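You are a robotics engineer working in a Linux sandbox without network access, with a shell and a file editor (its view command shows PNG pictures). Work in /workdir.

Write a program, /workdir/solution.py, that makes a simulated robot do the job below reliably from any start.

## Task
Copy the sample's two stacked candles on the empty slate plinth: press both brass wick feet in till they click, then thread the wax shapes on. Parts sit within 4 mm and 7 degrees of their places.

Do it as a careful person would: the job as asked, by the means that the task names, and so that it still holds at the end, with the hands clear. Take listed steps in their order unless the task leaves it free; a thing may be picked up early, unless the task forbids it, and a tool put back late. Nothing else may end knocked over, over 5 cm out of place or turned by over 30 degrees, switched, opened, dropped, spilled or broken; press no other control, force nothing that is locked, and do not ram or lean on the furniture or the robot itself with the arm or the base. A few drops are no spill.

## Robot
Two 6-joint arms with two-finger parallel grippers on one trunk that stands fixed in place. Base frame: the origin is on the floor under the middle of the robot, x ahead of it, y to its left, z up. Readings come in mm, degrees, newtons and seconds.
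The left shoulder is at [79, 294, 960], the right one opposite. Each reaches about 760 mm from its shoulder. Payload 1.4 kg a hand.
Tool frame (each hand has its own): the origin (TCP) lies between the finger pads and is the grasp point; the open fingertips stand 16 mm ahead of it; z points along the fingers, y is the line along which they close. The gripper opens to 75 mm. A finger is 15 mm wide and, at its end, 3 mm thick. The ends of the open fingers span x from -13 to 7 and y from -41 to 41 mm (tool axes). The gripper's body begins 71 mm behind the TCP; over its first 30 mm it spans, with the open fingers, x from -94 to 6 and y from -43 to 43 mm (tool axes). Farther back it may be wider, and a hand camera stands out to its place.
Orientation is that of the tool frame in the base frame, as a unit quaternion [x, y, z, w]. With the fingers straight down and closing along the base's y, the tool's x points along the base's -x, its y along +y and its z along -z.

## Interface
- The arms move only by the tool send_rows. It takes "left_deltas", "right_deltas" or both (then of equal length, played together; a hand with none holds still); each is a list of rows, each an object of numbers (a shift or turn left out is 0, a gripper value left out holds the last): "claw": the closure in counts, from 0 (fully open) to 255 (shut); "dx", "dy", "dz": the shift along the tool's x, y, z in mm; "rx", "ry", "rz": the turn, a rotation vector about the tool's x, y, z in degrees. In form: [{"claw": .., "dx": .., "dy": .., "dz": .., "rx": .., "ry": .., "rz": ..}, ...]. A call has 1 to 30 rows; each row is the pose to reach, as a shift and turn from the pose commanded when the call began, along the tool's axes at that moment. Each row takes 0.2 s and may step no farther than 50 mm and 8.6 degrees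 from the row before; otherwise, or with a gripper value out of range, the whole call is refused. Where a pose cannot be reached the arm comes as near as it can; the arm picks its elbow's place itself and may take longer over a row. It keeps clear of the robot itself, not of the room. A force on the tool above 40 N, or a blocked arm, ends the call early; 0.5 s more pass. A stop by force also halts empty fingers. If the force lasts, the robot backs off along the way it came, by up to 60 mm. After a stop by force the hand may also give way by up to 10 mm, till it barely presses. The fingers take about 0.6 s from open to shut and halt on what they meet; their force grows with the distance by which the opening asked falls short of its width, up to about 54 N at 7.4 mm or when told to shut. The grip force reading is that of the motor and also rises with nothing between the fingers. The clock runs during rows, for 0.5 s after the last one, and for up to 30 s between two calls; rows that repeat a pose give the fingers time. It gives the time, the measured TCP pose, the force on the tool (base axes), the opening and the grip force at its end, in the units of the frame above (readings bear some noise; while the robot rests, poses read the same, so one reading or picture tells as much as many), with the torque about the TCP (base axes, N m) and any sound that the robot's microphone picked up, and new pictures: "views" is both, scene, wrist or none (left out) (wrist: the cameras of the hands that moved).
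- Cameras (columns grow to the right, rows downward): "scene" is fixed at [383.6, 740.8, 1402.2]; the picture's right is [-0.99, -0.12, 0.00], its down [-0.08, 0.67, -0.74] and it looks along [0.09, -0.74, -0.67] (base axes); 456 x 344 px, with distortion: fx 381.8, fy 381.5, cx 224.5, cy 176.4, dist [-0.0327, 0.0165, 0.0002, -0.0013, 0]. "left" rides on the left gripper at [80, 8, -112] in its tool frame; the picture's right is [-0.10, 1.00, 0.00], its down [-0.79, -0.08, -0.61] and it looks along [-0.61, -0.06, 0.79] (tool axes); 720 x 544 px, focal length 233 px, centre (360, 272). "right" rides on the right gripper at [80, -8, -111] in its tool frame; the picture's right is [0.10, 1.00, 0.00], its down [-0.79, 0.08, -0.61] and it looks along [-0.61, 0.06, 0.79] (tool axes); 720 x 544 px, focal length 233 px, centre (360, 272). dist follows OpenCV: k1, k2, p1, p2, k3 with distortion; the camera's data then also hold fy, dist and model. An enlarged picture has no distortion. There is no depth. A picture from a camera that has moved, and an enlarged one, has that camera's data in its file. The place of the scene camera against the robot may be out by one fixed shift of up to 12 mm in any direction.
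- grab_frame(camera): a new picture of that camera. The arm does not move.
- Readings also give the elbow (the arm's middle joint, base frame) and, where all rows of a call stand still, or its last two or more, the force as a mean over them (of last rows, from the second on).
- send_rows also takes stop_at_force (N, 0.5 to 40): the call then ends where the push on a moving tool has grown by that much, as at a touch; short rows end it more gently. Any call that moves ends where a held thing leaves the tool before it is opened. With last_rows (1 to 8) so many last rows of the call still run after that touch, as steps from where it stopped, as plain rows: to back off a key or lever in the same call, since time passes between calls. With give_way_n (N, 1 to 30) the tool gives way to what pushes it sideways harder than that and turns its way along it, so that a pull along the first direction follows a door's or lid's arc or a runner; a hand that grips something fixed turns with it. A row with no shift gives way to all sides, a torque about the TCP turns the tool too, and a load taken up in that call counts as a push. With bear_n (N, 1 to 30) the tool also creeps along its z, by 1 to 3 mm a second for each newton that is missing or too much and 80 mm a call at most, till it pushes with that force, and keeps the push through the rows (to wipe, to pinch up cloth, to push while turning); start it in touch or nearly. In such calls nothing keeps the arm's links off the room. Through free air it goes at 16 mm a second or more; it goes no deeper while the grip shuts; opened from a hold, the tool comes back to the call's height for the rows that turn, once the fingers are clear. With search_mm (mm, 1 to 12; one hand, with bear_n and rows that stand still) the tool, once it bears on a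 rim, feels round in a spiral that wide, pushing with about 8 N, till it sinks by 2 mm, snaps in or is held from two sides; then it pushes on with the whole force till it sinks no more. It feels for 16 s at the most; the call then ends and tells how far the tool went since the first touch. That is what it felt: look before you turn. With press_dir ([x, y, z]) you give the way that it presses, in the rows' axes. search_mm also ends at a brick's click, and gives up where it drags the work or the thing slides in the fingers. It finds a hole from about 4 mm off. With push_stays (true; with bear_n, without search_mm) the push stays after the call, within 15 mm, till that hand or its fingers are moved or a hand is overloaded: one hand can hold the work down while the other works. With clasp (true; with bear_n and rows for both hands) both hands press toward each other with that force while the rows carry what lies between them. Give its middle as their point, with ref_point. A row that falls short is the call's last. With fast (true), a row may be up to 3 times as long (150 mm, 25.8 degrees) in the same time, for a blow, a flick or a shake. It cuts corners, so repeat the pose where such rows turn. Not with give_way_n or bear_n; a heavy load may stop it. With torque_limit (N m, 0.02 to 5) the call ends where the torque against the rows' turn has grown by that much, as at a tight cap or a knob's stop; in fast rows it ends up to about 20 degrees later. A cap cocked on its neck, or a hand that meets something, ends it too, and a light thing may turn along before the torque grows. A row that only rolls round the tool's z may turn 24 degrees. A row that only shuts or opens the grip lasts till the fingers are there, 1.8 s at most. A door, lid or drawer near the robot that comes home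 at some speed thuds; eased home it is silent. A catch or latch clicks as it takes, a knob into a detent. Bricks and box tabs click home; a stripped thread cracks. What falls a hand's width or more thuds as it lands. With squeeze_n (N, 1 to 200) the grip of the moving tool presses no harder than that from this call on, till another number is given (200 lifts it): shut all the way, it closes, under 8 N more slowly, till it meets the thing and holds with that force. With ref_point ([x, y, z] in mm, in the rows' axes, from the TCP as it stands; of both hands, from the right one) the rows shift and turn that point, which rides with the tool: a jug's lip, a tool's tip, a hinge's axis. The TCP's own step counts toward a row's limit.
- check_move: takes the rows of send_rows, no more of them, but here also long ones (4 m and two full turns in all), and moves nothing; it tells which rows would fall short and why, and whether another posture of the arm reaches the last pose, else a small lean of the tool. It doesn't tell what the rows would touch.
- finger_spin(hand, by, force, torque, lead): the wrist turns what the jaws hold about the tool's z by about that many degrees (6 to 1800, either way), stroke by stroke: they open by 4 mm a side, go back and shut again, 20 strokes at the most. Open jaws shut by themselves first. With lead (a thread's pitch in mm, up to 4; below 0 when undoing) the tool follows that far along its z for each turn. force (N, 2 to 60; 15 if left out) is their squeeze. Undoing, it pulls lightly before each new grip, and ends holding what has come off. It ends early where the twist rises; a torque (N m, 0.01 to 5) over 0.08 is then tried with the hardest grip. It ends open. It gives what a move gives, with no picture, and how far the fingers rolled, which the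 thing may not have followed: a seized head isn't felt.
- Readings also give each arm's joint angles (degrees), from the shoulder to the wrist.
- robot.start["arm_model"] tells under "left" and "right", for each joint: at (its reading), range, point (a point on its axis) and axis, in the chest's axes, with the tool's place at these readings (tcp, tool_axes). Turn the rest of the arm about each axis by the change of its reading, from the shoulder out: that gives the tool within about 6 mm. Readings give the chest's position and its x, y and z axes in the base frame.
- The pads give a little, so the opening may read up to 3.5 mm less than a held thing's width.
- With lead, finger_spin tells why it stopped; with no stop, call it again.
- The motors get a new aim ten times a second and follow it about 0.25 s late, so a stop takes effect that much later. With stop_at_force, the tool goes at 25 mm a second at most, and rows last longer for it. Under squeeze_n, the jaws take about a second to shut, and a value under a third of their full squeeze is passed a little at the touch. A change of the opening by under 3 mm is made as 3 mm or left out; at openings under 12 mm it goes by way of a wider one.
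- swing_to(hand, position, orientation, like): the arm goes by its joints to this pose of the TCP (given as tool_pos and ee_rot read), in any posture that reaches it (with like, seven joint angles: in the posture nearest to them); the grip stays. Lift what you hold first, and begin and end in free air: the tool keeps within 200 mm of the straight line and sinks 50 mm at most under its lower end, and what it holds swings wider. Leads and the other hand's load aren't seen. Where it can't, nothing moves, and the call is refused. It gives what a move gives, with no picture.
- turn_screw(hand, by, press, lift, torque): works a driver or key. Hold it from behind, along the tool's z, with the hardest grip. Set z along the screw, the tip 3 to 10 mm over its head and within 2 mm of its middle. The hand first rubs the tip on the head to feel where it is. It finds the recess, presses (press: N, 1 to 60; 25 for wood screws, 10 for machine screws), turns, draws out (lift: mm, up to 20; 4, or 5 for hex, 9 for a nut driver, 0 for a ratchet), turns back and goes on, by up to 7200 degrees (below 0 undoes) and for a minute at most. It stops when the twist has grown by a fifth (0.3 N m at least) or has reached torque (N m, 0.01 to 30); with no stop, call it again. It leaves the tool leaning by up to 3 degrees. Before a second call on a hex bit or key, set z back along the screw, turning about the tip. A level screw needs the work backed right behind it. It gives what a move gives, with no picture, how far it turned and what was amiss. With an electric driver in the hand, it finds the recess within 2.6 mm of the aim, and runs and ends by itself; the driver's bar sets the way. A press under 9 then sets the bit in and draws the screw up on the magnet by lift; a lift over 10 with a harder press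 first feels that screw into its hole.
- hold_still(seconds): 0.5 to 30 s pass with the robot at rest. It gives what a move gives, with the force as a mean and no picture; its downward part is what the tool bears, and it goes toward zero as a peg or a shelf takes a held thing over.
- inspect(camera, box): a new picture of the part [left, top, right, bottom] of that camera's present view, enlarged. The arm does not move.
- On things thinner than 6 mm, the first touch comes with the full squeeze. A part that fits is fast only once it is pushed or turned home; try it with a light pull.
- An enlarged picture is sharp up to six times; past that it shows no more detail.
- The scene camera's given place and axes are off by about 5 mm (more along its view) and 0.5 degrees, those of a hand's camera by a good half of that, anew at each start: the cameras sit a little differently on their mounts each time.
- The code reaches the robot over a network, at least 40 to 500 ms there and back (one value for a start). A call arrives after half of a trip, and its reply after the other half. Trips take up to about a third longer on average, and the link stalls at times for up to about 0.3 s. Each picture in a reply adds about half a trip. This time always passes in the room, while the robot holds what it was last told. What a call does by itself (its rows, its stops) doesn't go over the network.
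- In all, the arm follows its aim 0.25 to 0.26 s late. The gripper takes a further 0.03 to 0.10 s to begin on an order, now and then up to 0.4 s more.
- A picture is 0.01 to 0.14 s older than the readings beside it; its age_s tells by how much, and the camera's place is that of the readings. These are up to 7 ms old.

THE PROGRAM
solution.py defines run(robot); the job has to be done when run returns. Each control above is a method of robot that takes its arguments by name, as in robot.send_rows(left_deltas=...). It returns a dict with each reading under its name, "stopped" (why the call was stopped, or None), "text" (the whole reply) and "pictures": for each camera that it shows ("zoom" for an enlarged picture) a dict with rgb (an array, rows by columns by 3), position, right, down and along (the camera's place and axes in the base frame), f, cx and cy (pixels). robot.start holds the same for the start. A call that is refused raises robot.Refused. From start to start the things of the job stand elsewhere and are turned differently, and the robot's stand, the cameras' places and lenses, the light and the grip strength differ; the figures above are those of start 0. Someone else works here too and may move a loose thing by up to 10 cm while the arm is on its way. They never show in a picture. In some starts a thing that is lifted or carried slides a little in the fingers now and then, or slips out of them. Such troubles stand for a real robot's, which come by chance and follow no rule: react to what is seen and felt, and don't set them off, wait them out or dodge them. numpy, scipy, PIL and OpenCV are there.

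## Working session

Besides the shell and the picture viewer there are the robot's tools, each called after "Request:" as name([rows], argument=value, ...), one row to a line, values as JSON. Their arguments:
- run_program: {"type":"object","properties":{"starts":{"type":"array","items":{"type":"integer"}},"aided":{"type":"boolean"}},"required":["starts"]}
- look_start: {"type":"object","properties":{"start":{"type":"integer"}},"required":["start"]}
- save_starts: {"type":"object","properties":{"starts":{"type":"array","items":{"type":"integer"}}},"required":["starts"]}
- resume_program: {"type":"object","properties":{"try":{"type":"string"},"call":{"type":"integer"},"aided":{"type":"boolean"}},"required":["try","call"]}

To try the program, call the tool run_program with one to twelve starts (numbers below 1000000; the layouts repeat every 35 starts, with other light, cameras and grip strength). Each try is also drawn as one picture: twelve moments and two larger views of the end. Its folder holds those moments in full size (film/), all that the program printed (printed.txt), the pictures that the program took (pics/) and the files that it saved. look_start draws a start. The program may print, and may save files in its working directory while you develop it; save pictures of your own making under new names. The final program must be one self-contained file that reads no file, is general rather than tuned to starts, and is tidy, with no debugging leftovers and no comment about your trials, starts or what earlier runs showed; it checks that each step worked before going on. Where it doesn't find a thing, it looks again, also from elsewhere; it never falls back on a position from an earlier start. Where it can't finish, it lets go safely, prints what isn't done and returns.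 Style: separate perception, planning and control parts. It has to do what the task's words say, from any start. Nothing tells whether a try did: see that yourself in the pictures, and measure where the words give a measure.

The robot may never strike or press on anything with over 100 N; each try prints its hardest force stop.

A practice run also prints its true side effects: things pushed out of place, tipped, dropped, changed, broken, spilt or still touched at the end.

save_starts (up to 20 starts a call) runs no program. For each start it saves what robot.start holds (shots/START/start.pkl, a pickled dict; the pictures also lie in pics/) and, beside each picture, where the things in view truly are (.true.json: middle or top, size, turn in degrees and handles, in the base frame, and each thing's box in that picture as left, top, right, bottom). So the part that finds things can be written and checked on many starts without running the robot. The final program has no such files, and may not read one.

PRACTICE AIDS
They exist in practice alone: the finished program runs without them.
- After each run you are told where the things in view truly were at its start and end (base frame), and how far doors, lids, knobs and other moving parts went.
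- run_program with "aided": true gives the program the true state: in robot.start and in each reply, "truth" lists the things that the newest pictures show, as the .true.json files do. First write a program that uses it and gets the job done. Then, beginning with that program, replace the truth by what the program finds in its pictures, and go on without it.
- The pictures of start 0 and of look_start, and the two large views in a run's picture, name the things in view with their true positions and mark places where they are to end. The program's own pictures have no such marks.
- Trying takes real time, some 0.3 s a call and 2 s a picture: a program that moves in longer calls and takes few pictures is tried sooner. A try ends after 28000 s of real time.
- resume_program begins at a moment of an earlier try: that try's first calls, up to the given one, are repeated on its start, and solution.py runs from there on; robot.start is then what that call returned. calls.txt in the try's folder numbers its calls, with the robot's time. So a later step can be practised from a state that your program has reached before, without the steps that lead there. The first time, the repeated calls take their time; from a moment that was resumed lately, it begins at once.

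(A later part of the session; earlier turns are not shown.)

Request:
run_program(starts=[94,96,97,99,105,106,107,109,110,111,112,113], aided=true)

```text
start 94: the program ran to its end; ended at 891 s after 421 calls; force stops 0; side effects: sc orange ball on the floor; picture: runs/039_start94/film.png
truly, at the start (base frame, mm): empty slate plinth middle [448.0, 43.0, 750.0], turned -85.0 degrees; red wax disc middle [645.0, -76.0, 748.0], turned 64.0 degrees; cream wax rosette middle [520.0, 278.0, 749.0], turned -120.0 degrees; green wax saucer middle [439.0, -373.0, 751.0], turned 61.0 degrees; yellow wax disc middle [660.0, 446.0, 748.0], turned -85.0 degrees; pink wax rosette middle [338.0, -32.0, 749.0], turned -114.0 degrees; blue wax cone middle [520.0, 206.0, 753.0], turned 155.0 degrees; teal wax disc middle [296.0, 206.0, 748.0], turned -133.0 degrees; orange wax ball middle [564.0, -62.0, 755.0], turned -100.0 degrees; purple wax rosette middle [460.0, -144.0, 749.0], turned -108.0 degrees; cream wax saucer middle [562.0, 114.0, 751.0], turned 51.0 degrees; red wax ball middle [510.0, -237.0, 755.0], turned -111.0 degrees; footed wick middle [493.0, 377.0, 811.0], turned -178.0 degrees; footed wick middle [546.0, -146.0, 811.0], turned -45.0 degrees; finished sample middle [741.0, 193.0, 818.0], turned -77.0 degrees
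truly, at the end (base frame, mm): empty slate plinth middle [448.0, 43.0, 750.0], turned -85.0 degrees; red wax disc middle [443.0, 94.0, 777.0], turned 74.0 degrees; cream wax rosette middle [442.0, 95.0, 794.0], turned -107.0 degrees; green wax saucer middle [439.0, -373.0, 751.0], turned 61.0 degrees; yellow wax disc middle [660.0, 446.0, 748.0], turned -85.0 degrees; pink wax rosette middle [338.0, -32.0, 749.0], turned -114.0 degrees; blue wax cone middle [520.0, 214.0, 753.0], turned 147.0 degrees; teal wax disc middle [452.0, -9.0, 777.0], turned 77.0 degrees; orange wax ball middle [-335.0, -1158.0, 19.0], turned -104.0 degrees; purple wax rosette middle [464.0, -150.0, 749.0], turned -105.0 degrees; cream wax saucer middle [562.0, 114.0, 751.0], turned 51.0 degrees; red wax ball middle [510.0, -237.0, 755.0], turned -111.0 degrees; footed wick middle [443.0, 95.0, 826.0], turned 167.0 degrees; footed wick middle [452.0, -9.0, 826.0], turned 59.0 degrees
Trying again: dropped.
Trying again: dropped.
Trying again: the orange ball is not where it was.
Trying again: dropped.
Not done, as the orange ball is nowhere to be seen. Not in place: yellow disc, pink rosette, purple rosette, green saucer, cream saucer, orange ball, red ball, blue cone.
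RESULT BAD green saucer [  -4.5 -467.8  -63. ] tilt 0; yello

start 96: the program ran to its end; ended at 1079 s after 627 calls; force stops 0; side effects: none; picture: runs/039_start96/film.png
truly, at the start (base frame, mm): empty slate plinth middle [444.0, -168.0, 750.0], turned -2.0 degrees; red wax disc middle [582.0, -310.0, 748.0], turned -168.0 degrees; cream wax rosette middle [344.0, 36.0, 749.0], turned -85.0 degrees; green wax saucer middle [563.0, -526.0, 751.0], turned -143.0 degrees; yellow wax disc middle [557.0, 179.0, 748.0], turned -155.0 degrees; pink wax rosette middle [344.0, -290.0, 749.0], turned -96.0 degrees; blue wax cone middle [413.0, -45.0, 753.0], turned 64.0 degrees; teal wax disc middle [611.0, -3.0, 748.0], turned 28.0 degrees; orange wax ball middle [447.0, -436.0, 755.0], turned -55.0 degrees; purple wax rosette middle [474.0, -283.0, 749.0], turned -62.0 degrees; cream wax saucer middle [428.0, 266.0, 751.0], turned 96.0 degrees; red wax ball middle [520.0, -403.0, 755.0], turned -154.0 degrees; footed wick middle [374.0, 171.0, 811.0], turned 83.0 degrees; footed wick middle [598.0, -228.0, 811.0], turned -116.0 degrees
truly, at the end (base frame, mm): empty slate plinth middle [444.0, -168.0, 750.0], turned -2.0 degrees; red wax disc middle [391.0, -166.0, 777.0], turned -168.0 degrees; cream wax rosette middle [391.0, -166.0, 794.0], turned 66.0 degrees; green wax saucer middle [391.0, -167.0, 814.0], turned -173.0 degrees; yellow wax disc middle [391.0, -166.0, 833.0], turned 165.0 degrees; pink wax rosette middle [391.0, -166.0, 850.0], turned -23.0 degrees; blue wax cone middle [391.0, -166.0, 872.0], turned -5.0 degrees; teal wax disc middle [495.0, -171.0, 777.0], turned 98.0 degrees; orange wax ball middle [495.0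, -170.0, 800.0], turned -66.0 degrees; purple wax rosette middle [496.0, -169.0, 824.0], turned 111.0 degrees; cream wax saucer middle [496.0, -170.0, 844.0], turned 116.0 degrees; red wax ball middle [495.0, -169.0, 870.0], turned -124.0 degrees; footed wick middle [392.0, -167.0, 826.0], turned 99.0 degrees; footed wick middle [496.0, -170.0, 826.0], turned -121.0 degrees
Trying again: dropped.
Trying again: dropped.
Trying again: dropped.
Trying again: dropped.
RESULT OK [0, 2, 0] calls 627 t 1078.5 cpu 59

start 97: the program ran to its end; ended at 915 s after 495 calls; force stops 0; side effects: none; picture: runs/039_start97/film.png
truly, at the start (base frame, mm): empty slate plinth middle [371.0, 34.0, 750.0], turned -177.0 degrees; red wax disc middle [577.0, -161.0, 748.0], turned -103.0 degrees; cream wax rosette middle [345.0, 198.0, 749.0], turned -63.0 degrees; green wax saucer middle [440.0, -423.0, 751.0], turned 98.0 degrees; yellow wax disc middle [435.0, 189.0, 748.0], turned 132.0 degrees; pink wax rosette middle [344.0, -82.0, 749.0], turned -69.0 degrees; blue wax cone middle [282.0, 299.0, 753.0], turned -96.0 degrees; teal wax disc middle [471.0, 294.0, 748.0], turned 80.0 degrees; orange wax ball middle [489.0, -277.0, 755.0], turned 57.0 degrees; purple wax rosette middle [416.0, -95.0, 749.0], turned -93.0 degrees; cream wax saucer middle [560.0, 0.0, 751.0], turned 71.0 degrees; red wax ball middle [292.0, -166.0, 755.0], turned 82.0 degrees; footed wick middle [494.0, -74.0, 811.0], turned 10.0 degrees; footed wick middle [404.0, -177.0, 811.0], turned -169.0 degrees
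truly, at the end (base frame, mm): empty slate plinth middle [371.0, 34.0, 750.0], turned -177.0 degrees; red wax disc middle [423.0, 36.0, 777.0], turned 63.0 degrees; cream wax rosette middle [423.0, 37.0, 794.0], turned -89.0 degrees; green wax saucer middle [423.0, 36.0, 814.0], turned -152.0 degrees; yellow wax disc middle [423.0, 36.0, 833.0], turned 113.0 degrees; pink wax rosette middle [423.0, 37.0, 850.0], turned -67.0 degrees; blue wax cone middle [423.0, 36.0, 872.0], turned -165.0 degrees; teal wax disc middle [319.0, 31.0, 777.0], turned -141.0 degrees; orange wax ball middle [319.0, 30.0, 800.0], turned 137.0 degrees; purple wax rosette middle [318.0, 30.0, 824.0], turned -41.0 degrees; cream wax saucer middle [319.0, 30.0, 844.0], turned 61.0 degrees; red wax ball middle [319.0, 31.0, 870.0], turned 151.0 degrees; footed wick middle [423.0, 37.0, 826.0], turned 10.0 degrees; footed wick middle [319.0, 31.0, 826.0], turned 163.0 degrees
Trying again: dropped.
Trying again: stopped in row 6 (left hand): the held thing left the tool; the commanded pose is now the measured one.
RESULT OK [-2, -2, 1] calls 495 t 914.6 cpu 47

start 99: the program ran to its end; ended at 1250 s after 598 calls; force stops 0; side effects: sc pink fluted on the floor; picture: runs/039_start99/film.png
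truly, at the start (base frame, mm): empty slate plinth middle [431.0, -92.0, 750.0], turned 85.0 degrees; red wax disc middle [377.0, -535.0, 748.0], turned 63.0 degrees; cream wax rosette middle [346.0, 117.0, 749.0], turned -68.0 degrees; green wax saucer middle [560.0, -231.0, 751.0], turned 116.0 degrees; yellow wax disc middle [362.0, 255.0, 748.0], turned 59.0 degrees; pink wax rosette middle [367.0, -246.0, 749.0], turned -70.0 degrees; blue wax cone middle [639.0, 130.0, 753.0], turned 90.0 degrees; teal wax disc middle [323.0, 0.0, 748.0], turned -32.0 degrees; orange wax ball middle [589.0, -404.0, 755.0], turned 70.0 degrees; purple wax rosette middle [475.0, -256.0, 749.0], turned -76.0 degrees; cream wax saucer middle [564.0, -44.0, 751.0], turned 30.0 degrees; red wax ball middle [390.0, -320.0, 755.0], turned -143.0 degrees; footed wick middle [480.0, 178.0, 811.0], turned -34.0 degrees; footed wick middle [548.0, 65.0, 811.0], turned -61.0 degrees
truly, at the end (base frame, mm): empty slate plinth middle [431.0, -92.0, 750.0], turned 85.0 degrees; red wax disc middle [426.0, -144.0, 777.0], turned 63.0 degrees; cream wax rosette middle [426.0, -144.0, 794.0], turned -94.0 degrees; green wax saucer middle [426.0, -144.0, 814.0], turned 136.0 degrees; yellow wax disc middle [427.0, -144.0, 833.0], turned 46.0 degrees; pink wax rosette middle [104.0, -2359.0, 9.0], turned -178.0 degrees; blue wax cone middle [639.0, 130.0, 753.0], turned 90.0 degrees; teal wax disc middle [436.0, -39.0, 777.0], turned 68.0 degrees; orange wax ball middle [436.0, -39.0, 800.0], turned -39.0 degrees; purple wax rosette middle [436.0, -40.0, 824.0], turned -51.0 degrees; cream wax saucer middle [435.0, -40.0, 844.0], turned 124.0 degrees; red wax ball middle [390.0, -320.0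, 755.0], turned -143.0 degrees; footed wick middle [436.0, -40.0, 826.0], turned -63.0 degrees; footed wick middle [427.0, -143.0, 826.0], turned -157.0 degrees
Trying again: dropped.
Trying again: the footed wick is not where it was.
Trying again: the footed wick is not in the hand.
Trying again: dropped.
Trying again: dropped.
Trying again: dropped.
Not done, as the pink rosette is nowhere to be seen. Not in place: pink rosette, red ball, blue cone.
RESULT BAD pink rosette [ -322.5 -2215.2  -841. ] tilt 180;

start 105: the program ran to its end; ended at 1292 s after 675 calls; force stops 0; side effects: none; picture: runs/039_start105/film.png
truly, at the start (base frame, mm): empty slate plinth middle [480.0, 70.0, 750.0], turned -90.0 degrees; red wax disc middle [510.0, -368.0, 748.0], turned -58.0 degrees; cream wax rosette middle [375.0, 274.0, 749.0], turned -124.0 degrees; green wax saucer middle [348.0, -302.0, 751.0], turned 148.0 degrees; yellow wax disc middle [494.0, 371.0, 748.0], turned 165.0 degrees; pink wax rosette middle [354.0, -57.0, 749.0], turned -65.0 degrees; blue wax cone middle [557.0, 274.0, 753.0], turned 159.0 degrees; teal wax disc middle [375.0, 75.0, 748.0], turned 88.0 degrees; orange wax ball middle [541.0, -153.0, 755.0], turned -56.0 degrees; purple wax rosette middle [588.0, -78.0, 749.0], turned -62.0 degrees; cream wax saucer middle [481.0, 240.0, 751.0], turned -34.0 degrees; red wax ball middle [470.0, -203.0, 755.0], turned 51.0 degrees; footed wick middle [673.0, 313.0, 811.0], turned 148.0 degrees; footed wick middle [673.0, -1.0, 811.0], turned -89.0 degrees
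truly, at the end (base frame, mm): empty slate plinth middle [480.0, 70.0, 750.0], turned -90.0 degrees; red wax disc middle [479.0, 122.0, 777.0], turned -75.0 degrees; cream wax rosette middle [479.0, 122.0, 794.0], turned -109.0 degrees; green wax saucer middle [479.0, 123.0, 814.0], turned 150.0 degrees; yellow wax disc middle [480.0, 123.0, 833.0], turned 146.0 degrees; pink wax rosette middle [480.0, 121.0, 850.0], turned -45.0 degrees; blue wax cone middle [480.0, 122.0, 872.0], turned -151.0 degrees; teal wax disc middle [479.0, 18.0, 777.0], turned -161.0 degrees; orange wax ball middle [480.0, 18.0, 800.0], turned -35.0 degrees; purple wax rosette middle [479.0, 18.0, 824.0], turned -45.0 degrees; cream wax saucer middle [479.0, 18.0, 844.0], turned -13.0 degrees; red wax ball middle [479.0, 18.0, 870.0], turned 71.0 degrees; footed wick middle [480.0, 122.0, 826.0], turned -137.0 degrees; footed wick middle [480.0, 18.0, 826.0], turned -29.0 degrees
Trying again: dropped.
Trying again: the footed wick is not where it was.
Trying again: the footed wick is not where it was.
Trying again: dropped.
Trying again: stopped in row 5 (right hand): the held thing left the tool; the commanded pose is now the measured one.
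Trying again: stopped in row 4 (right hand): the held thing left the tool; the commanded pose is now the measured one.
Trying again: the teal disc is not where it was.
Trying again: dropped.
Trying again: dropped.
RESULT OK [4, 0, 0] calls 675 t 1292.0 cpu 83

start 106: the program ran to its end; ended at 1294 s after 627 calls; force stops 0; side effects: none; picture: runs/039_start106/film.png
truly, at the start (base frame, mm): empty slate plinth middle [574.0, 110.0, 750.0], turned -96.0 degrees; red wax disc middle [531.0, -231.0, 748.0], turned 147.0 degrees; cream wax rosette middle [432.0, 260.0, 749.0], turned -64.0 degrees; green wax saucer middle [414.0, 76.0, 751.0], turned 114.0 degrees; yellow wax disc middle [599.0, 529.0, 748.0], turned -172.0 degrees; pink wax rosette middle [386.0, -45.0, 749.0], turned -117.0 degrees; blue wax cone middle [424.0, 373.0, 753.0], turned 64.0 degrees; teal wax disc middle [560.0, 400.0, 748.0], turned -36.0 degrees; orange wax ball middle [600.0, -45.0, 755.0], turned 7.0 degrees; purple wax rosette middle [467.0, -92.0, 749.0], turned -117.0 degrees; cream wax saucer middle [335.0, 36.0, 751.0], turned 102.0 degrees; red wax ball middle [674.0, -48.0, 755.0], turned -43.0 degrees; footed wick middle [421.0, 534.0, 811.0], turned -58.0 degrees; footed wick middle [390.0, -345.0, 811.0], turned 151.0 degrees
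truly, at the end (base frame, mm): empty slate plinth middle [574.0, 110.0, 750.0], turned -96.0 degrees; red wax disc middle [579.0, 162.0, 777.0], turned -144.0 degrees; cream wax rosette middle [579.0, 162.0, 794.0], turned 129.0 degrees; green wax saucer middle [579.0, 162.0, 814.0], turned 166.0 degrees; yellow wax disc middle [579.0, 162.0, 833.0], turned 148.0 degrees; pink wax rosette middle [580.0, 161.0, 850.0], turned -74.0 degrees; blue wax cone middle [580.0, 162.0, 872.0], turned 16.0 degrees; teal wax disc middle [568.0, 60.0, 777.0], turned -15.0 degrees; orange wax ball middle [567.0, 58.0, 800.0], turned -125.0 degrees; purple wax rosette middle [568.0, 58.0, 824.0], turned -96.0 degrees; cream wax saucer middle [567.0, 58.0, 844.0], turned 2.0 degrees; red wax ball middle [567.0, 58.0, 870.0], turned -61.0 degrees; footed wick middle [580.0, 162.0, 826.0], turned -118.0 degrees; footed wick middle [568.0, 59.0, 826.0], turned 119.0 degrees
Trying again: dropped.
Trying again: dropped.
Trying again: dropped.
Trying again: dropped.
Trying again: the red ball is not where it was.
Trying again: no hand can take the red ball as it seems to lie.
Trying again: no hand can take the red ball as it seems to lie.
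Trying again: no hand can take the red ball as it seems to lie.
Trying again: no hand can take the red ball as it seems to lie.
RESULT OK [0, 0, 0] calls 627 t 1293.8 cpu 238

start 107: the program ran to its end; ended at 1132 s after 564 calls; force stops 0; side effects: none; picture: runs/039_start107/film.png
truly, at the start (base frame, mm): empty slate plinth middle [473.0, 18.0, 750.0], turned -85.0 degrees; red wax disc middle [314.0, -5.0, 748.0], turned -116.0 degrees; cream wax rosette middle [391.0, 210.0, 749.0], turned -115.0 degrees; green wax saucer middle [404.0, -254.0, 751.0], turned 44.0 degrees; yellow wax disc middle [527.0, 434.0, 748.0], turned -49.0 degrees; pink wax rosette middle [262.0, -127.0, 749.0], turned -99.0 degrees; blue wax cone middle [556.0, 263.0, 753.0], turned -114.0 degrees; teal wax disc middle [357.0, 340.0, 748.0], turned -9.0 degrees; orange wax ball middle [437.0, -401.0, 755.0], turned 78.0 degrees; purple wax rosette middle [353.0, -101.0, 749.0], turned -98.0 degrees; cream wax saucer middle [525.0, 178.0, 751.0], turned 112.0 degrees; red wax ball middle [576.0, -119.0, 755.0], turned -112.0 degrees; footed wick middle [326.0, 116.0, 811.0], turned 26.0 degrees; footed wick middle [245.0, -262.0, 811.0], turned 179.0 degrees
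truly, at the end (base frame, mm): empty slate plinth middle [473.0, 18.0, 750.0], turned -85.0 degrees; red wax disc middle [468.0, 70.0, 777.0], turned 41.0 degrees; cream wax rosette middle [468.0, 70.0, 794.0], turned -107.0 degrees; green wax saucer middle [468.0, 70.0, 814.0], turned 4.0 degrees; yellow wax disc middle [468.0, 71.0, 833.0], turned -75.0 degrees; pink wax rosette middle [468.0, 71.0, 850.0], turned -17.0 degrees; blue wax cone middle [468.0, 70.0, 872.0], turned -133.0 degrees; teal wax disc middle [477.0, -33.0, 777.0], turned -69.0 degrees; orange wax ball middle [478.0, -34.0, 800.0], turned -28.0 degrees; purple wax rosette middle [477.0, -34.0, 824.0], turned -107.0 degrees; cream wax saucer middle [477.0, -33.0, 844.0], turned 142.0 degrees; red wax ball middle [478.0, -33.0, 870.0], turned -117.0 degrees; footed wick middle [468.0, 70.0, 826.0], turned 2.0 degrees; footed wick middle [478.0, -33.0, 826.0], turned -138.0 degrees
Trying again: dropped.
Trying again: dropped.
Trying again: dropped.
Trying again: something holds the hand back.
Trying again: dropped.
RESULT OK [0, 0, 0] calls 564 t 1131.3 cpu 42

start 109: the program ran to its end; ended at 1483 s after 639 calls; force stops 0; side effects: none; picture: runs/039_start109/film.png
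truly, at the start (base frame, mm): empty slate plinth middle [570.0, 37.0, 750.0], turned 94.0 degrees; red wax disc middle [356.0, -200.0, 748.0], turned 100.0 degrees; cream wax rosette middle [287.0, 253.0, 749.0], turned -121.0 degrees; green wax saucer middle [376.0, 15.0, 751.0], turned 50.0 degrees; yellow wax disc middle [406.0, 350.0, 748.0], turned -5.0 degrees; pink wax rosette middle [460.0, -23.0, 749.0], turned -120.0 degrees; blue wax cone middle [386.0, 156.0, 753.0], turned 56.0 degrees; teal wax disc middle [538.0, 453.0, 748.0], turned -133.0 degrees; orange wax ball middle [333.0, -327.0, 755.0], turned -24.0 degrees; purple wax rosette middle [435.0, -137.0, 749.0], turned -58.0 degrees; cream wax saucer middle [583.0, 338.0, 751.0], turned -129.0 degrees; red wax ball middle [513.0, -139.0, 755.0], turned -111.0 degrees; footed wick middle [519.0, 221.0, 811.0], turned -41.0 degrees; footed wick middle [462.0, -313.0, 811.0], turned 28.0 degrees
truly, at the end (base frame, mm): empty slate plinth middle [570.0, 37.0, 750.0], turned 94.0 degrees; red wax disc middle [573.0, -14.0, 777.0], turned 170.0 degrees; cream wax rosette middle [573.0, -15.0, 794.0], turned 162.0 degrees; green wax saucer middle [572.0, -15.0, 814.0], turned 30.0 degrees; yellow wax disc middle [573.0, -14.0, 833.0], turned -55.0 degrees; pink wax rosette middle [573.0, -15.0, 850.0], turned -131.0 degrees; blue wax cone middle [572.0, -15.0, 872.0], turned -16.0 degrees; teal wax disc middle [567.0, 88.0, 777.0], turned -153.0 degrees; orange wax ball middle [566.0, 90.0, 800.0], turned 129.0 degrees; purple wax rosette middle [566.0, 90.0, 824.0], turned -41.0 degrees; cream wax saucer middle [567.0, 90.0, 844.0], turned -159.0 degrees; red wax ball middle [566.0, 90.0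, 870.0], turned -91.0 degrees; footed wick middle [567.0, 89.0, 826.0], turned -51.0 degrees; footed wick middle [573.0, -15.0, 826.0], turned 140.0 degrees
Trying again: dropped.
Trying again: dropped.
Trying again: dropped.
Trying again: dropped.
RESULT OK [0, 0, 0] calls 639 t 1481.9 cpu 51

start 110: the program ran to its end; ended at 1072 s after 572 calls; force stops 0; side effects: none; picture: runs/039_start110/film.png
truly, at the start (base frame, mm): empty slate plinth middle [397.0, -20.0, 750.0], turned -24.0 degrees; red wax disc middle [321.0, -263.0, 748.0], turned -74.0 degrees; cream wax rosette middle [413.0, 206.0, 749.0], turned -56.0 degrees; green wax saucer middle [224.0, -349.0, 751.0], turned -31.0 degrees; yellow wax disc middle [522.0, 416.0, 748.0], turned -28.0 degrees; pink wax rosette middle [222.0, -102.0, 749.0], turned -88.0 degrees; blue wax cone middle [291.0, 305.0, 753.0], turned -151.0 degrees; teal wax disc middle [352.0, 392.0, 748.0], turned -167.0 degrees; orange wax ball middle [479.0, -300.0, 755.0], turned 111.0 degrees; purple wax rosette middle [350.0, -149.0, 749.0], turned -82.0 degrees; cream wax saucer middle [204.0, -21.0, 751.0], turned -131.0 degrees; red wax ball middle [305.0, -370.0, 755.0], turned -150.0 degrees; footed wick middle [394.0, 125.0, 811.0], turned -37.0 degrees; footed wick middle [452.0, -228.0, 811.0], turned -94.0 degrees; finished sample middle [643.0, 47.0, 818.0], turned -94.0 degrees; sample sign middle [666.0, -173.0, 766.0], turned -100.0 degrees
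truly, at the end (base frame, mm): empty slate plinth middle [472.0, -62.0, 750.0], turned -23.0 degrees; red wax disc middle [423.0, -42.0, 777.0], turned 56.0 degrees; cream wax rosette middle [424.0, -42.0, 794.0], turned 158.0 degrees; green wax saucer middle [423.0, -42.0, 814.0], turned 119.0 degrees; yellow wax disc middle [423.0, -42.0, 833.0], turned -82.0 degrees; pink wax rosette middle [424.0, -42.0, 850.0], turned 22.0 degrees; blue wax cone middle [423.0, -42.0, 872.0], turned -135.0 degrees; teal wax disc middle [519.0, -82.0, 777.0], turned 18.0 degrees; orange wax ball middle [519.0, -82.0, 800.0], turned 165.0 degrees; purple wax rosette middle [519.0, -82.0, 824.0], turned -135.0 degrees; cream wax saucer middle [519.0, -81.0, 844.0], turned -141.0 degrees; red wax ball middle [519.0, -82.0, 870.0], turned -50.0 degrees; footed wick middle [424.0, -41.0, 826.0], turned -49.0 degrees; footed wick middle [520.0, -82.0, 826.0], turned -82.0 degrees
Trying again: dropped.
Trying again: dropped.
Trying again: stopped in row 12 (left hand): the held thing left the tool; the commanded pose is now the measured one.
Trying again: dropped.
Trying again: dropped.
RESULT OK [1, 0, 0] calls 572 t 1071.5 cpu 43

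start 111: the program ran to its end; ended at 1066 s after 566 calls; force stops 0; side effects: none; picture: runs/039_start111/film.png
truly, at the start (base frame, mm): empty slate plinth middle [480.0, -69.0, 750.0], turned -151.0 degrees; red wax disc middle [415.0, -371.0, 748.0], turned -136.0 degrees; cream wax rosette middle [316.0, 199.0, 749.0], turned -100.0 degrees; green wax saucer middle [265.0, -327.0, 751.0], turned -145.0 degrees; yellow wax disc middle [265.0, 344.0, 748.0], turned 164.0 degrees; pink wax rosette middle [297.0, -244.0, 749.0], turned -120.0 degrees; blue wax cone middle [278.0, 60.0, 753.0], turned 84.0 degrees; teal wax disc middle [293.0, -115.0, 748.0], turned 103.0 degrees; orange wax ball middle [393.0, -520.0, 755.0], turned -149.0 degrees; purple wax rosette middle [380.0, -227.0, 749.0], turned -86.0 degrees; cream wax saucer middle [412.0, 270.0, 751.0], turned 95.0 degrees; red wax ball middle [584.0, -264.0, 755.0], turned 31.0 degrees; footed wick middle [439.0, 106.0, 811.0], turned -129.0 degrees; footed wick middle [482.0, -208.0, 811.0], turned 116.0 degrees
truly, at the end (base frame, mm): empty slate plinth middle [480.0, -69.0, 750.0], turned -151.0 degrees; red wax disc middle [526.0, -44.0, 777.0], turned -36.0 degrees; cream wax rosette middle [525.0, -44.0, 794.0], turned -152.0 degrees; green wax saucer middle [525.0, -44.0, 814.0], turned -110.0 degrees; yellow wax disc middle [526.0, -43.0, 833.0], turned 35.0 degrees; pink wax rosette middle [525.0, -44.0, 850.0], turned -174.0 degrees; blue wax cone middle [526.0, -45.0, 872.0], turned 45.0 degrees; teal wax disc middle [434.0, -93.0, 777.0], turned 143.0 degrees; orange wax ball middle [435.0, -93.0, 800.0], turned -30.0 degrees; purple wax rosette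 middle [434.0, -94.0, 824.0], turned -83.0 degrees; cream wax saucer middle [435.0, -94.0, 844.0], turned -23.0 degrees; footed wick middle [526.0, -44.0, 826.0], turned 163.0 degrees; footed wick middle [435.0, -94.0, 826.0], turned 139.0 degrees
Trying again: dropped.
Trying again: dropped.
Trying again: dropped.
Trying again: dropped.
RESULT OK [-1, 0, 0] calls 566 t 1065.8 cpu 44

start 112: the program ran to its end; ended at 947 s after 419 calls; force stops 0; side effects: none; picture: runs/039_start112/film.png
truly, at the start (base frame, mm): empty slate plinth middle [456.0, -85.0, 750.0], turned -172.0 degrees; red wax disc middle [488.0, -463.0, 748.0], turned 58.0 degrees; cream wax rosette middle [429.0, 51.0, 749.0], turned -95.0 degrees; green wax saucer middle [658.0, -256.0, 751.0], turned 10.0 degrees; yellow wax disc middle [643.0, 22.0, 748.0], turned -138.0 degrees; pink wax rosette middle [333.0, -265.0, 749.0], turned -108.0 degrees; blue wax cone middle [328.0, 99.0, 753.0], turned -28.0 degrees; teal wax disc middle [431.0, 214.0, 748.0], turned -34.0 degrees; orange wax ball middle [612.0, -62.0, 755.0], turned -141.0 degrees; purple wax rosette middle [410.0, -224.0, 749.0], turned -75.0 degrees; cream wax saucer middle [628.0, 234.0, 751.0], turned -7.0 degrees; red wax ball middle [481.0, -285.0, 755.0], turned -17.0 degrees; footed wick middle [507.0, 121.0, 811.0], turned -18.0 degrees; footed wick middle [335.0, -353.0, 811.0], turned 160.0 degrees
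truly, at the end (base frame, mm): empty slate plinth middle [456.0, -85.0, 750.0], turned -172.0 degrees; red wax disc middle [508.0, -79.0, 777.0], turned 68.0 degrees; cream wax rosette middle [507.0, -79.0, 794.0], turned 30.0 degrees; green wax saucer middle [658.0, -256.0, 751.0], turned 10.0 degrees; yellow wax disc middle [643.0, 22.0, 748.0], turned -138.0 degrees; pink wax rosette middle [333.0, -265.0, 749.0], turned -108.0 degrees; blue wax cone middle [328.0, 99.0, 753.0], turned -28.0 degrees; teal wax disc middle [404.0, -93.0, 777.0], turned -175.0 degrees; orange wax ball middle [89.0, -158.0, 61.0], turned 14.0 degrees; purple wax rosette middle [410.0, -224.0, 749.0], turned -75.0 degrees; cream wax saucer middle [628.0, 234.0, 751.0], turned -7.0 degrees; red wax ball middle [481.0, -285.0, 755.0], turned -17.0 degrees; footed wick middle [507.0, -78.0, 826.0], turned -81.0 degrees; footed wick middle [404.0, -93.0, 826.0], turned -175.0 degrees
Trying again: dropped.
Trying again: dropped.
Trying again: dropped.
Not done, as the orange ball is nowhere to be seen. Not in place: yellow disc, pink rosette, purple rosette, green saucer, cream saucer, orange ball, red ball, blue cone.
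RESULT BAD green saucer [ 150.5 -178.2  -63. ] tilt 0; yello

start 113: the program ran to its end; ended at 993 s after 555 calls; force stops 0; side effects: none; picture: runs/039_start113/film.png
truly, at the start (base frame, mm): empty slate plinth middle [371.0, 10.0, 750.0], turned -7.0 degrees; red wax disc middle [420.0, -415.0, 748.0], turned 116.0 degrees; cream wax rosette middle [308.0, 208.0, 749.0], turned -74.0 degrees; green wax saucer middle [475.0, -313.0, 751.0], turned 155.0 degrees; yellow wax disc middle [390.0, 127.0, 748.0], turned -54.0 degrees; pink wax rosette middle [322.0, -94.0, 749.0], turned -83.0 degrees; blue wax cone middle [615.0, 162.0, 753.0], turned -68.0 degrees; teal wax disc middle [530.0, 48.0, 748.0], turned 31.0 degrees; orange wax ball middle [497.0, -244.0, 755.0], turned -97.0 degrees; purple wax rosette middle [426.0, -127.0, 749.0], turned -84.0 degrees; cream wax saucer middle [418.0, 333.0, 751.0], turned -162.0 degrees; red wax ball middle [612.0, -222.0, 755.0], turned 93.0 degrees; footed wick middle [506.0, 272.0, 811.0], turned -4.0 degrees; footed wick middle [527.0, -89.0, 811.0], turned 62.0 degrees; sample sign middle [679.0, -67.0, 766.0], turned -95.0 degrees
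truly, at the end (base frame, mm): empty slate plinth middle [371.0, 10.0, 750.0], turned -7.0 degrees; red wax disc middle [318.0, 16.0, 777.0], turned -53.0 degrees; cream wax rosette middle [319.0, 15.0, 794.0], turned 174.0 degrees; green wax saucer middle [318.0, 16.0, 814.0], turned -25.0 degrees; yellow wax disc middle [319.0, 15.0, 833.0], turned -31.0 degrees; pink wax rosette middle [319.0, 15.0, 850.0], turned -142.0 degrees; blue wax cone middle [319.0, 15.0, 872.0], turned -177.0 degrees; teal wax disc middle [422.0, 5.0, 777.0], turned 22.0 degrees; orange wax ball middle [422.0, 4.0, 800.0], turned 133.0 degrees; purple wax rosette middle [422.0, 4.0, 824.0], turned -74.0 degrees; cream wax saucer middle [422.0, 4.0, 844.0], turned 156.0 degrees; red wax ball middle [422.0, 4.0, 870.0], turned 122.0 degrees; footed wick middle [319.0, 16.0, 826.0], turned -121.0 degrees; footed wick middle [422.0, 4.0, 826.0], turned 172.0 degrees
Trying again: dropped.
Trying again: dropped.
Trying again: dropped.
Trying again: dropped.
RESULT OK [1, 0, 0] calls 555 t 993.2 cpu 53
```

```bash
cd /workdir && for d in runs/03[0-9]_*; do [ -f $d/log.txt ] && awk -v d=${d#runs/} '/==  /{p=$4" "$5} /HEARD.*left the tool/{print d, p, "|", substr(prev,13,22), "|", $4,$8} !/HEARD|SETBACK/{prev=$0}' $d/log.txt; done | awk -F'|' '{split($2,a," "); split($3,b," "); k=a[1]" "b[1]; n[k]++; split($1,c," "); w[k]=w[k]" "c[3]} END{for(k in n) print k, n[k], w[k]}'; ls runs/03[0-9]_*/log.txt | wc -l; grep -h MISTAKEN runs/039*/log.txt; grep -n "plinth:" runs/039_start110/log.txt | cut -c1-200; grep -v "settle\|  look\|grip #" runs/039_start99/log.txt | cut -c1-200 | sed -n 9,45p
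```

```text
inland None 6  disc rosette rosette rosette disc disc
PROVOKED thud 1  cone
close None 8  rosette saucer disc disc ball ball rosette saucer
rest thud 1  ball
stance thud 17  cone cone cone rosette disc cone rosette rosette disc saucer saucer disc rosette disc disc disc rosette
PROVOKED None 1  disc
look thud 1  wick
stance None 5  rosette rosette rosette rosette disc
81
  32   97.2   MISTAKEN cream rosette [552.6 114.1 740. ]
4:  32  100.6   look #6 right f311 n=14 P 0.7s empty plinth:missing>standing@[397.5 -12.7] yellow disc:missing>standing@[516.8 429. ] cream rosette:missing>standing@[410.3 215.2] cream saucer:missing>
48:  86  228.8   look #86 right f589 n=3 0.3s empty plinth:standing>missing@[396.7 -12.5]
49:  87  228.8   look #87 right f233 n=7 P 0.4s empty plinth:missing>standing@[472.3 -52.5]
  48  133.9 PROVOKED footed wick [ 396.4  -81.3 1004.2]
  50  138.4    HEARD thud None
  50  138.4 SETBACK dropped
  52  140.4   close 0.0
  55  142.3   examine #55 footed wick at [771.1  -9.4] False missing  true [([480.0, 178.0, 811.0], 0), ([479.0, -9.0, 831.0], 0)]
  61  167.2   examine #61 footed wick at [493.7 -10. ] True fallen (array([482.5, -13.3, 760.4]), 0) true [([480.0, 178.0, 811.0], 0), ([479.0, -9.0, 831.0], 0)]
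  61  167.2   plan [482.5 -13.3] left h-112 ease 0.87 lean 44.9 tcp [-4.2 17.2] y 0.0 roll 0.0 via None 0.7s
  67  191.0   examine #67 footed wick at [482.5 -13.3] False fallen  true [([480.0, 178.0, 811.0], 0), ([479.0, -9.0, 831.0], 0)]
  67  191.0 SETBACK the footed wick is not where it was
  69  191.0   examine #69 footed wick at [478.7 -27.9] False missing  true [([480.0, 178.0, 811.0], 0), ([479.0, -9.0, 831.0], 0)]
  75  217.3   examine #75 footed wick at [491.1  -7.9] True fallen (array([482.4, -13.3, 760.7]), 0) true [([480.0, 178.0, 811.0], 0), ([479.0, -9.0, 831.0], 0)]
  75  217.3   plan [482.4 -13.3] right h21 ease 0.98 lean 44.7 tcp [-4.2 17.2] y 0.0 roll 0.0 via None 0.7s
  78  225.5   examine #78 footed wick at [482.4 -13.3] True fallen (array([482.5, -13.5, 760.3]), 0) true [([480.0, 178.0, 811.0], 0), ([479.0, -9.0, 831.0], 0)]
  86  239.6   close 0.0
  86  239.6 SETBACK the footed wick is not in the hand
  87  240.6   close 0.0
  95  264.9   examine #95 footed wick at [523.5 -13.3] True fallen (array([516.5, -10.9, 739.5]), 90) true [([480.0, 178.0, 811.0], 0), ([576.0, -11.0, 762.0], 90)]
  95  264.9   plan [516.5 -10.9] left h-4 ease 0.57 lean 71.7 tcp [-5.7  7.1] y 0.0 roll 0.0 via None 0.4s
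  98  271.3   examine #98 footed wick at [516.5 -10.9] True fallen (array([516.9, -11. , 738.9]), 90) true [([480.0, 178.0, 811.0], 0), ([576.0, -11.0, 762.0], 90)]
 106  285.1   close 42.9
 106  285.1   inland [240.7] None
 108  287.8   close 42.9
 108  287.8   rest [530.  50. 740.] h0 tilt 54 ease 0.70 0.1s
 115  301.8   let go [ 0.2  0.  -0.3]
 122  311.1   examine #122 footed wick at [512.1  51.5] True standing (array([515.3,  50.3, 740. ]), 0) true [([480.0, 178.0, 811.0], 0), ([511.0, 54.0, 811.0], 0)]
 124  311.1   examine #124 cream saucer at [ 559. -106.] True standing (array([ 559. , -105.9,  740. ]), 0) true [([556.0, -102.0, 751.0], 0)]
 124  311.1   plan [515.6  50.3] right h40 ease 1.00 lean 30.0 tcp [-3.  72.4] y 0.0 roll 0.0 via None 0.3s
 139  349.4   close 1.9
 139  349.4   inland [236.9] None
 140  351.1   stance h-30 low 0 ease 0.92
 149  366.5   over [-0.3 -0.6  1. ]
 150  370.2    HEARD snap None
 150  370.2   let go [-0.5 -0.1  0.3]
 153  374.0 ==  footed wick
 153  374.0   plan [484.8 173.9] left h-10 ease 0.99 lean 30.0 tcp [-3.  72.4] y 0.0 roll 0.0 via None 0.4s
 168  406.7   close 1.9
 168  406.7   inland [202.7] None
```

```bash
cd /workdir && awk '/==  red ball/{f=1} f' runs/039_start106/log.txt | grep -v "settle\|  look\|grip #" | cut -c1-200 | head -34
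```

```text
 528  954.6 ==  red ball
 528  954.6   plan [680.  -50.1] right h20 ease 1.00 lean 45.0 tcp [-4.2 17.1] y 0.0 roll 0.0 via None 0.1s
 538  980.7 SETBACK the red ball is not where it was
 540  980.7   examine #540 red ball at [682.   49.9] True standing (array([672.4,  38.6, 740. ]), 0) true [([667.0, 43.0, 755.0], 0)]
 544 1030.8 SETBACK no hand can take the red ball as it seems to lie
 546 1030.8   examine #546 red ball at [677.9  39. ] True standing (array([675.3,  39.9, 740. ]), 0) true [([667.0, 43.0, 755.0], 0)]
 550 1080.3 SETBACK no hand can take the red ball as it seems to lie
 552 1080.3   examine #552 red ball at [678.7  43.5] True standing (array([675.,  41., 740.]), 0) true [([667.0, 43.0, 755.0], 0)]
 553 1114.9 SETBACK no hand can take the red ball as it seems to lie
 555 1114.9   examine #555 red ball at [678.7  44.9] True standing (array([674.4,  39.7, 740. ]), 0) true [([667.0, 43.0, 755.0], 0)]
 558 1159.9 SETBACK no hand can take the red ball as it seems to lie
 560 1159.9   examine #560 red ball at [679.8  30.4] True standing (array([677.2,  38. , 740. ]), 0) true [([667.0, 43.0, 755.0], 0)]
 560 1159.9   plan [677.2  38. ] right h50 ease -1.19 lean 54.0 tcp [-4.9 16.1] y 0.0 roll 0.0 via None 14.6s
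 576 1206.9   close 37.1
 576 1206.9   inland [322.3] None
 577 1208.5   stance h30 low 0 ease 0.99
 590 1227.7   over [ 0.3 -0.5  1.2]
 591 1230.1   let go [-1.3 -1.6 -0.2]
 594 1233.0 ==  blue cone
 594 1233.0   plan [431.9 374.5] left h30 ease 0.97 lean 30.0 tcp [-3.  18.1] y 0.0 roll 0.0 via None 0.2s
 606 1261.4   close 33.3
 606 1261.4   inland [148.5] [30.  0.]
 607 1264.4   stance h-20 low 0 ease 1.00
 620 1280.1   over [-0.3 -0.1  0.6]
 621 1282.1   let go [-0.8 -0.2  2.3]
 627 1293.8 RESULT OK [0, 0, 0] calls 627 t 1293.8 cpu 238
```

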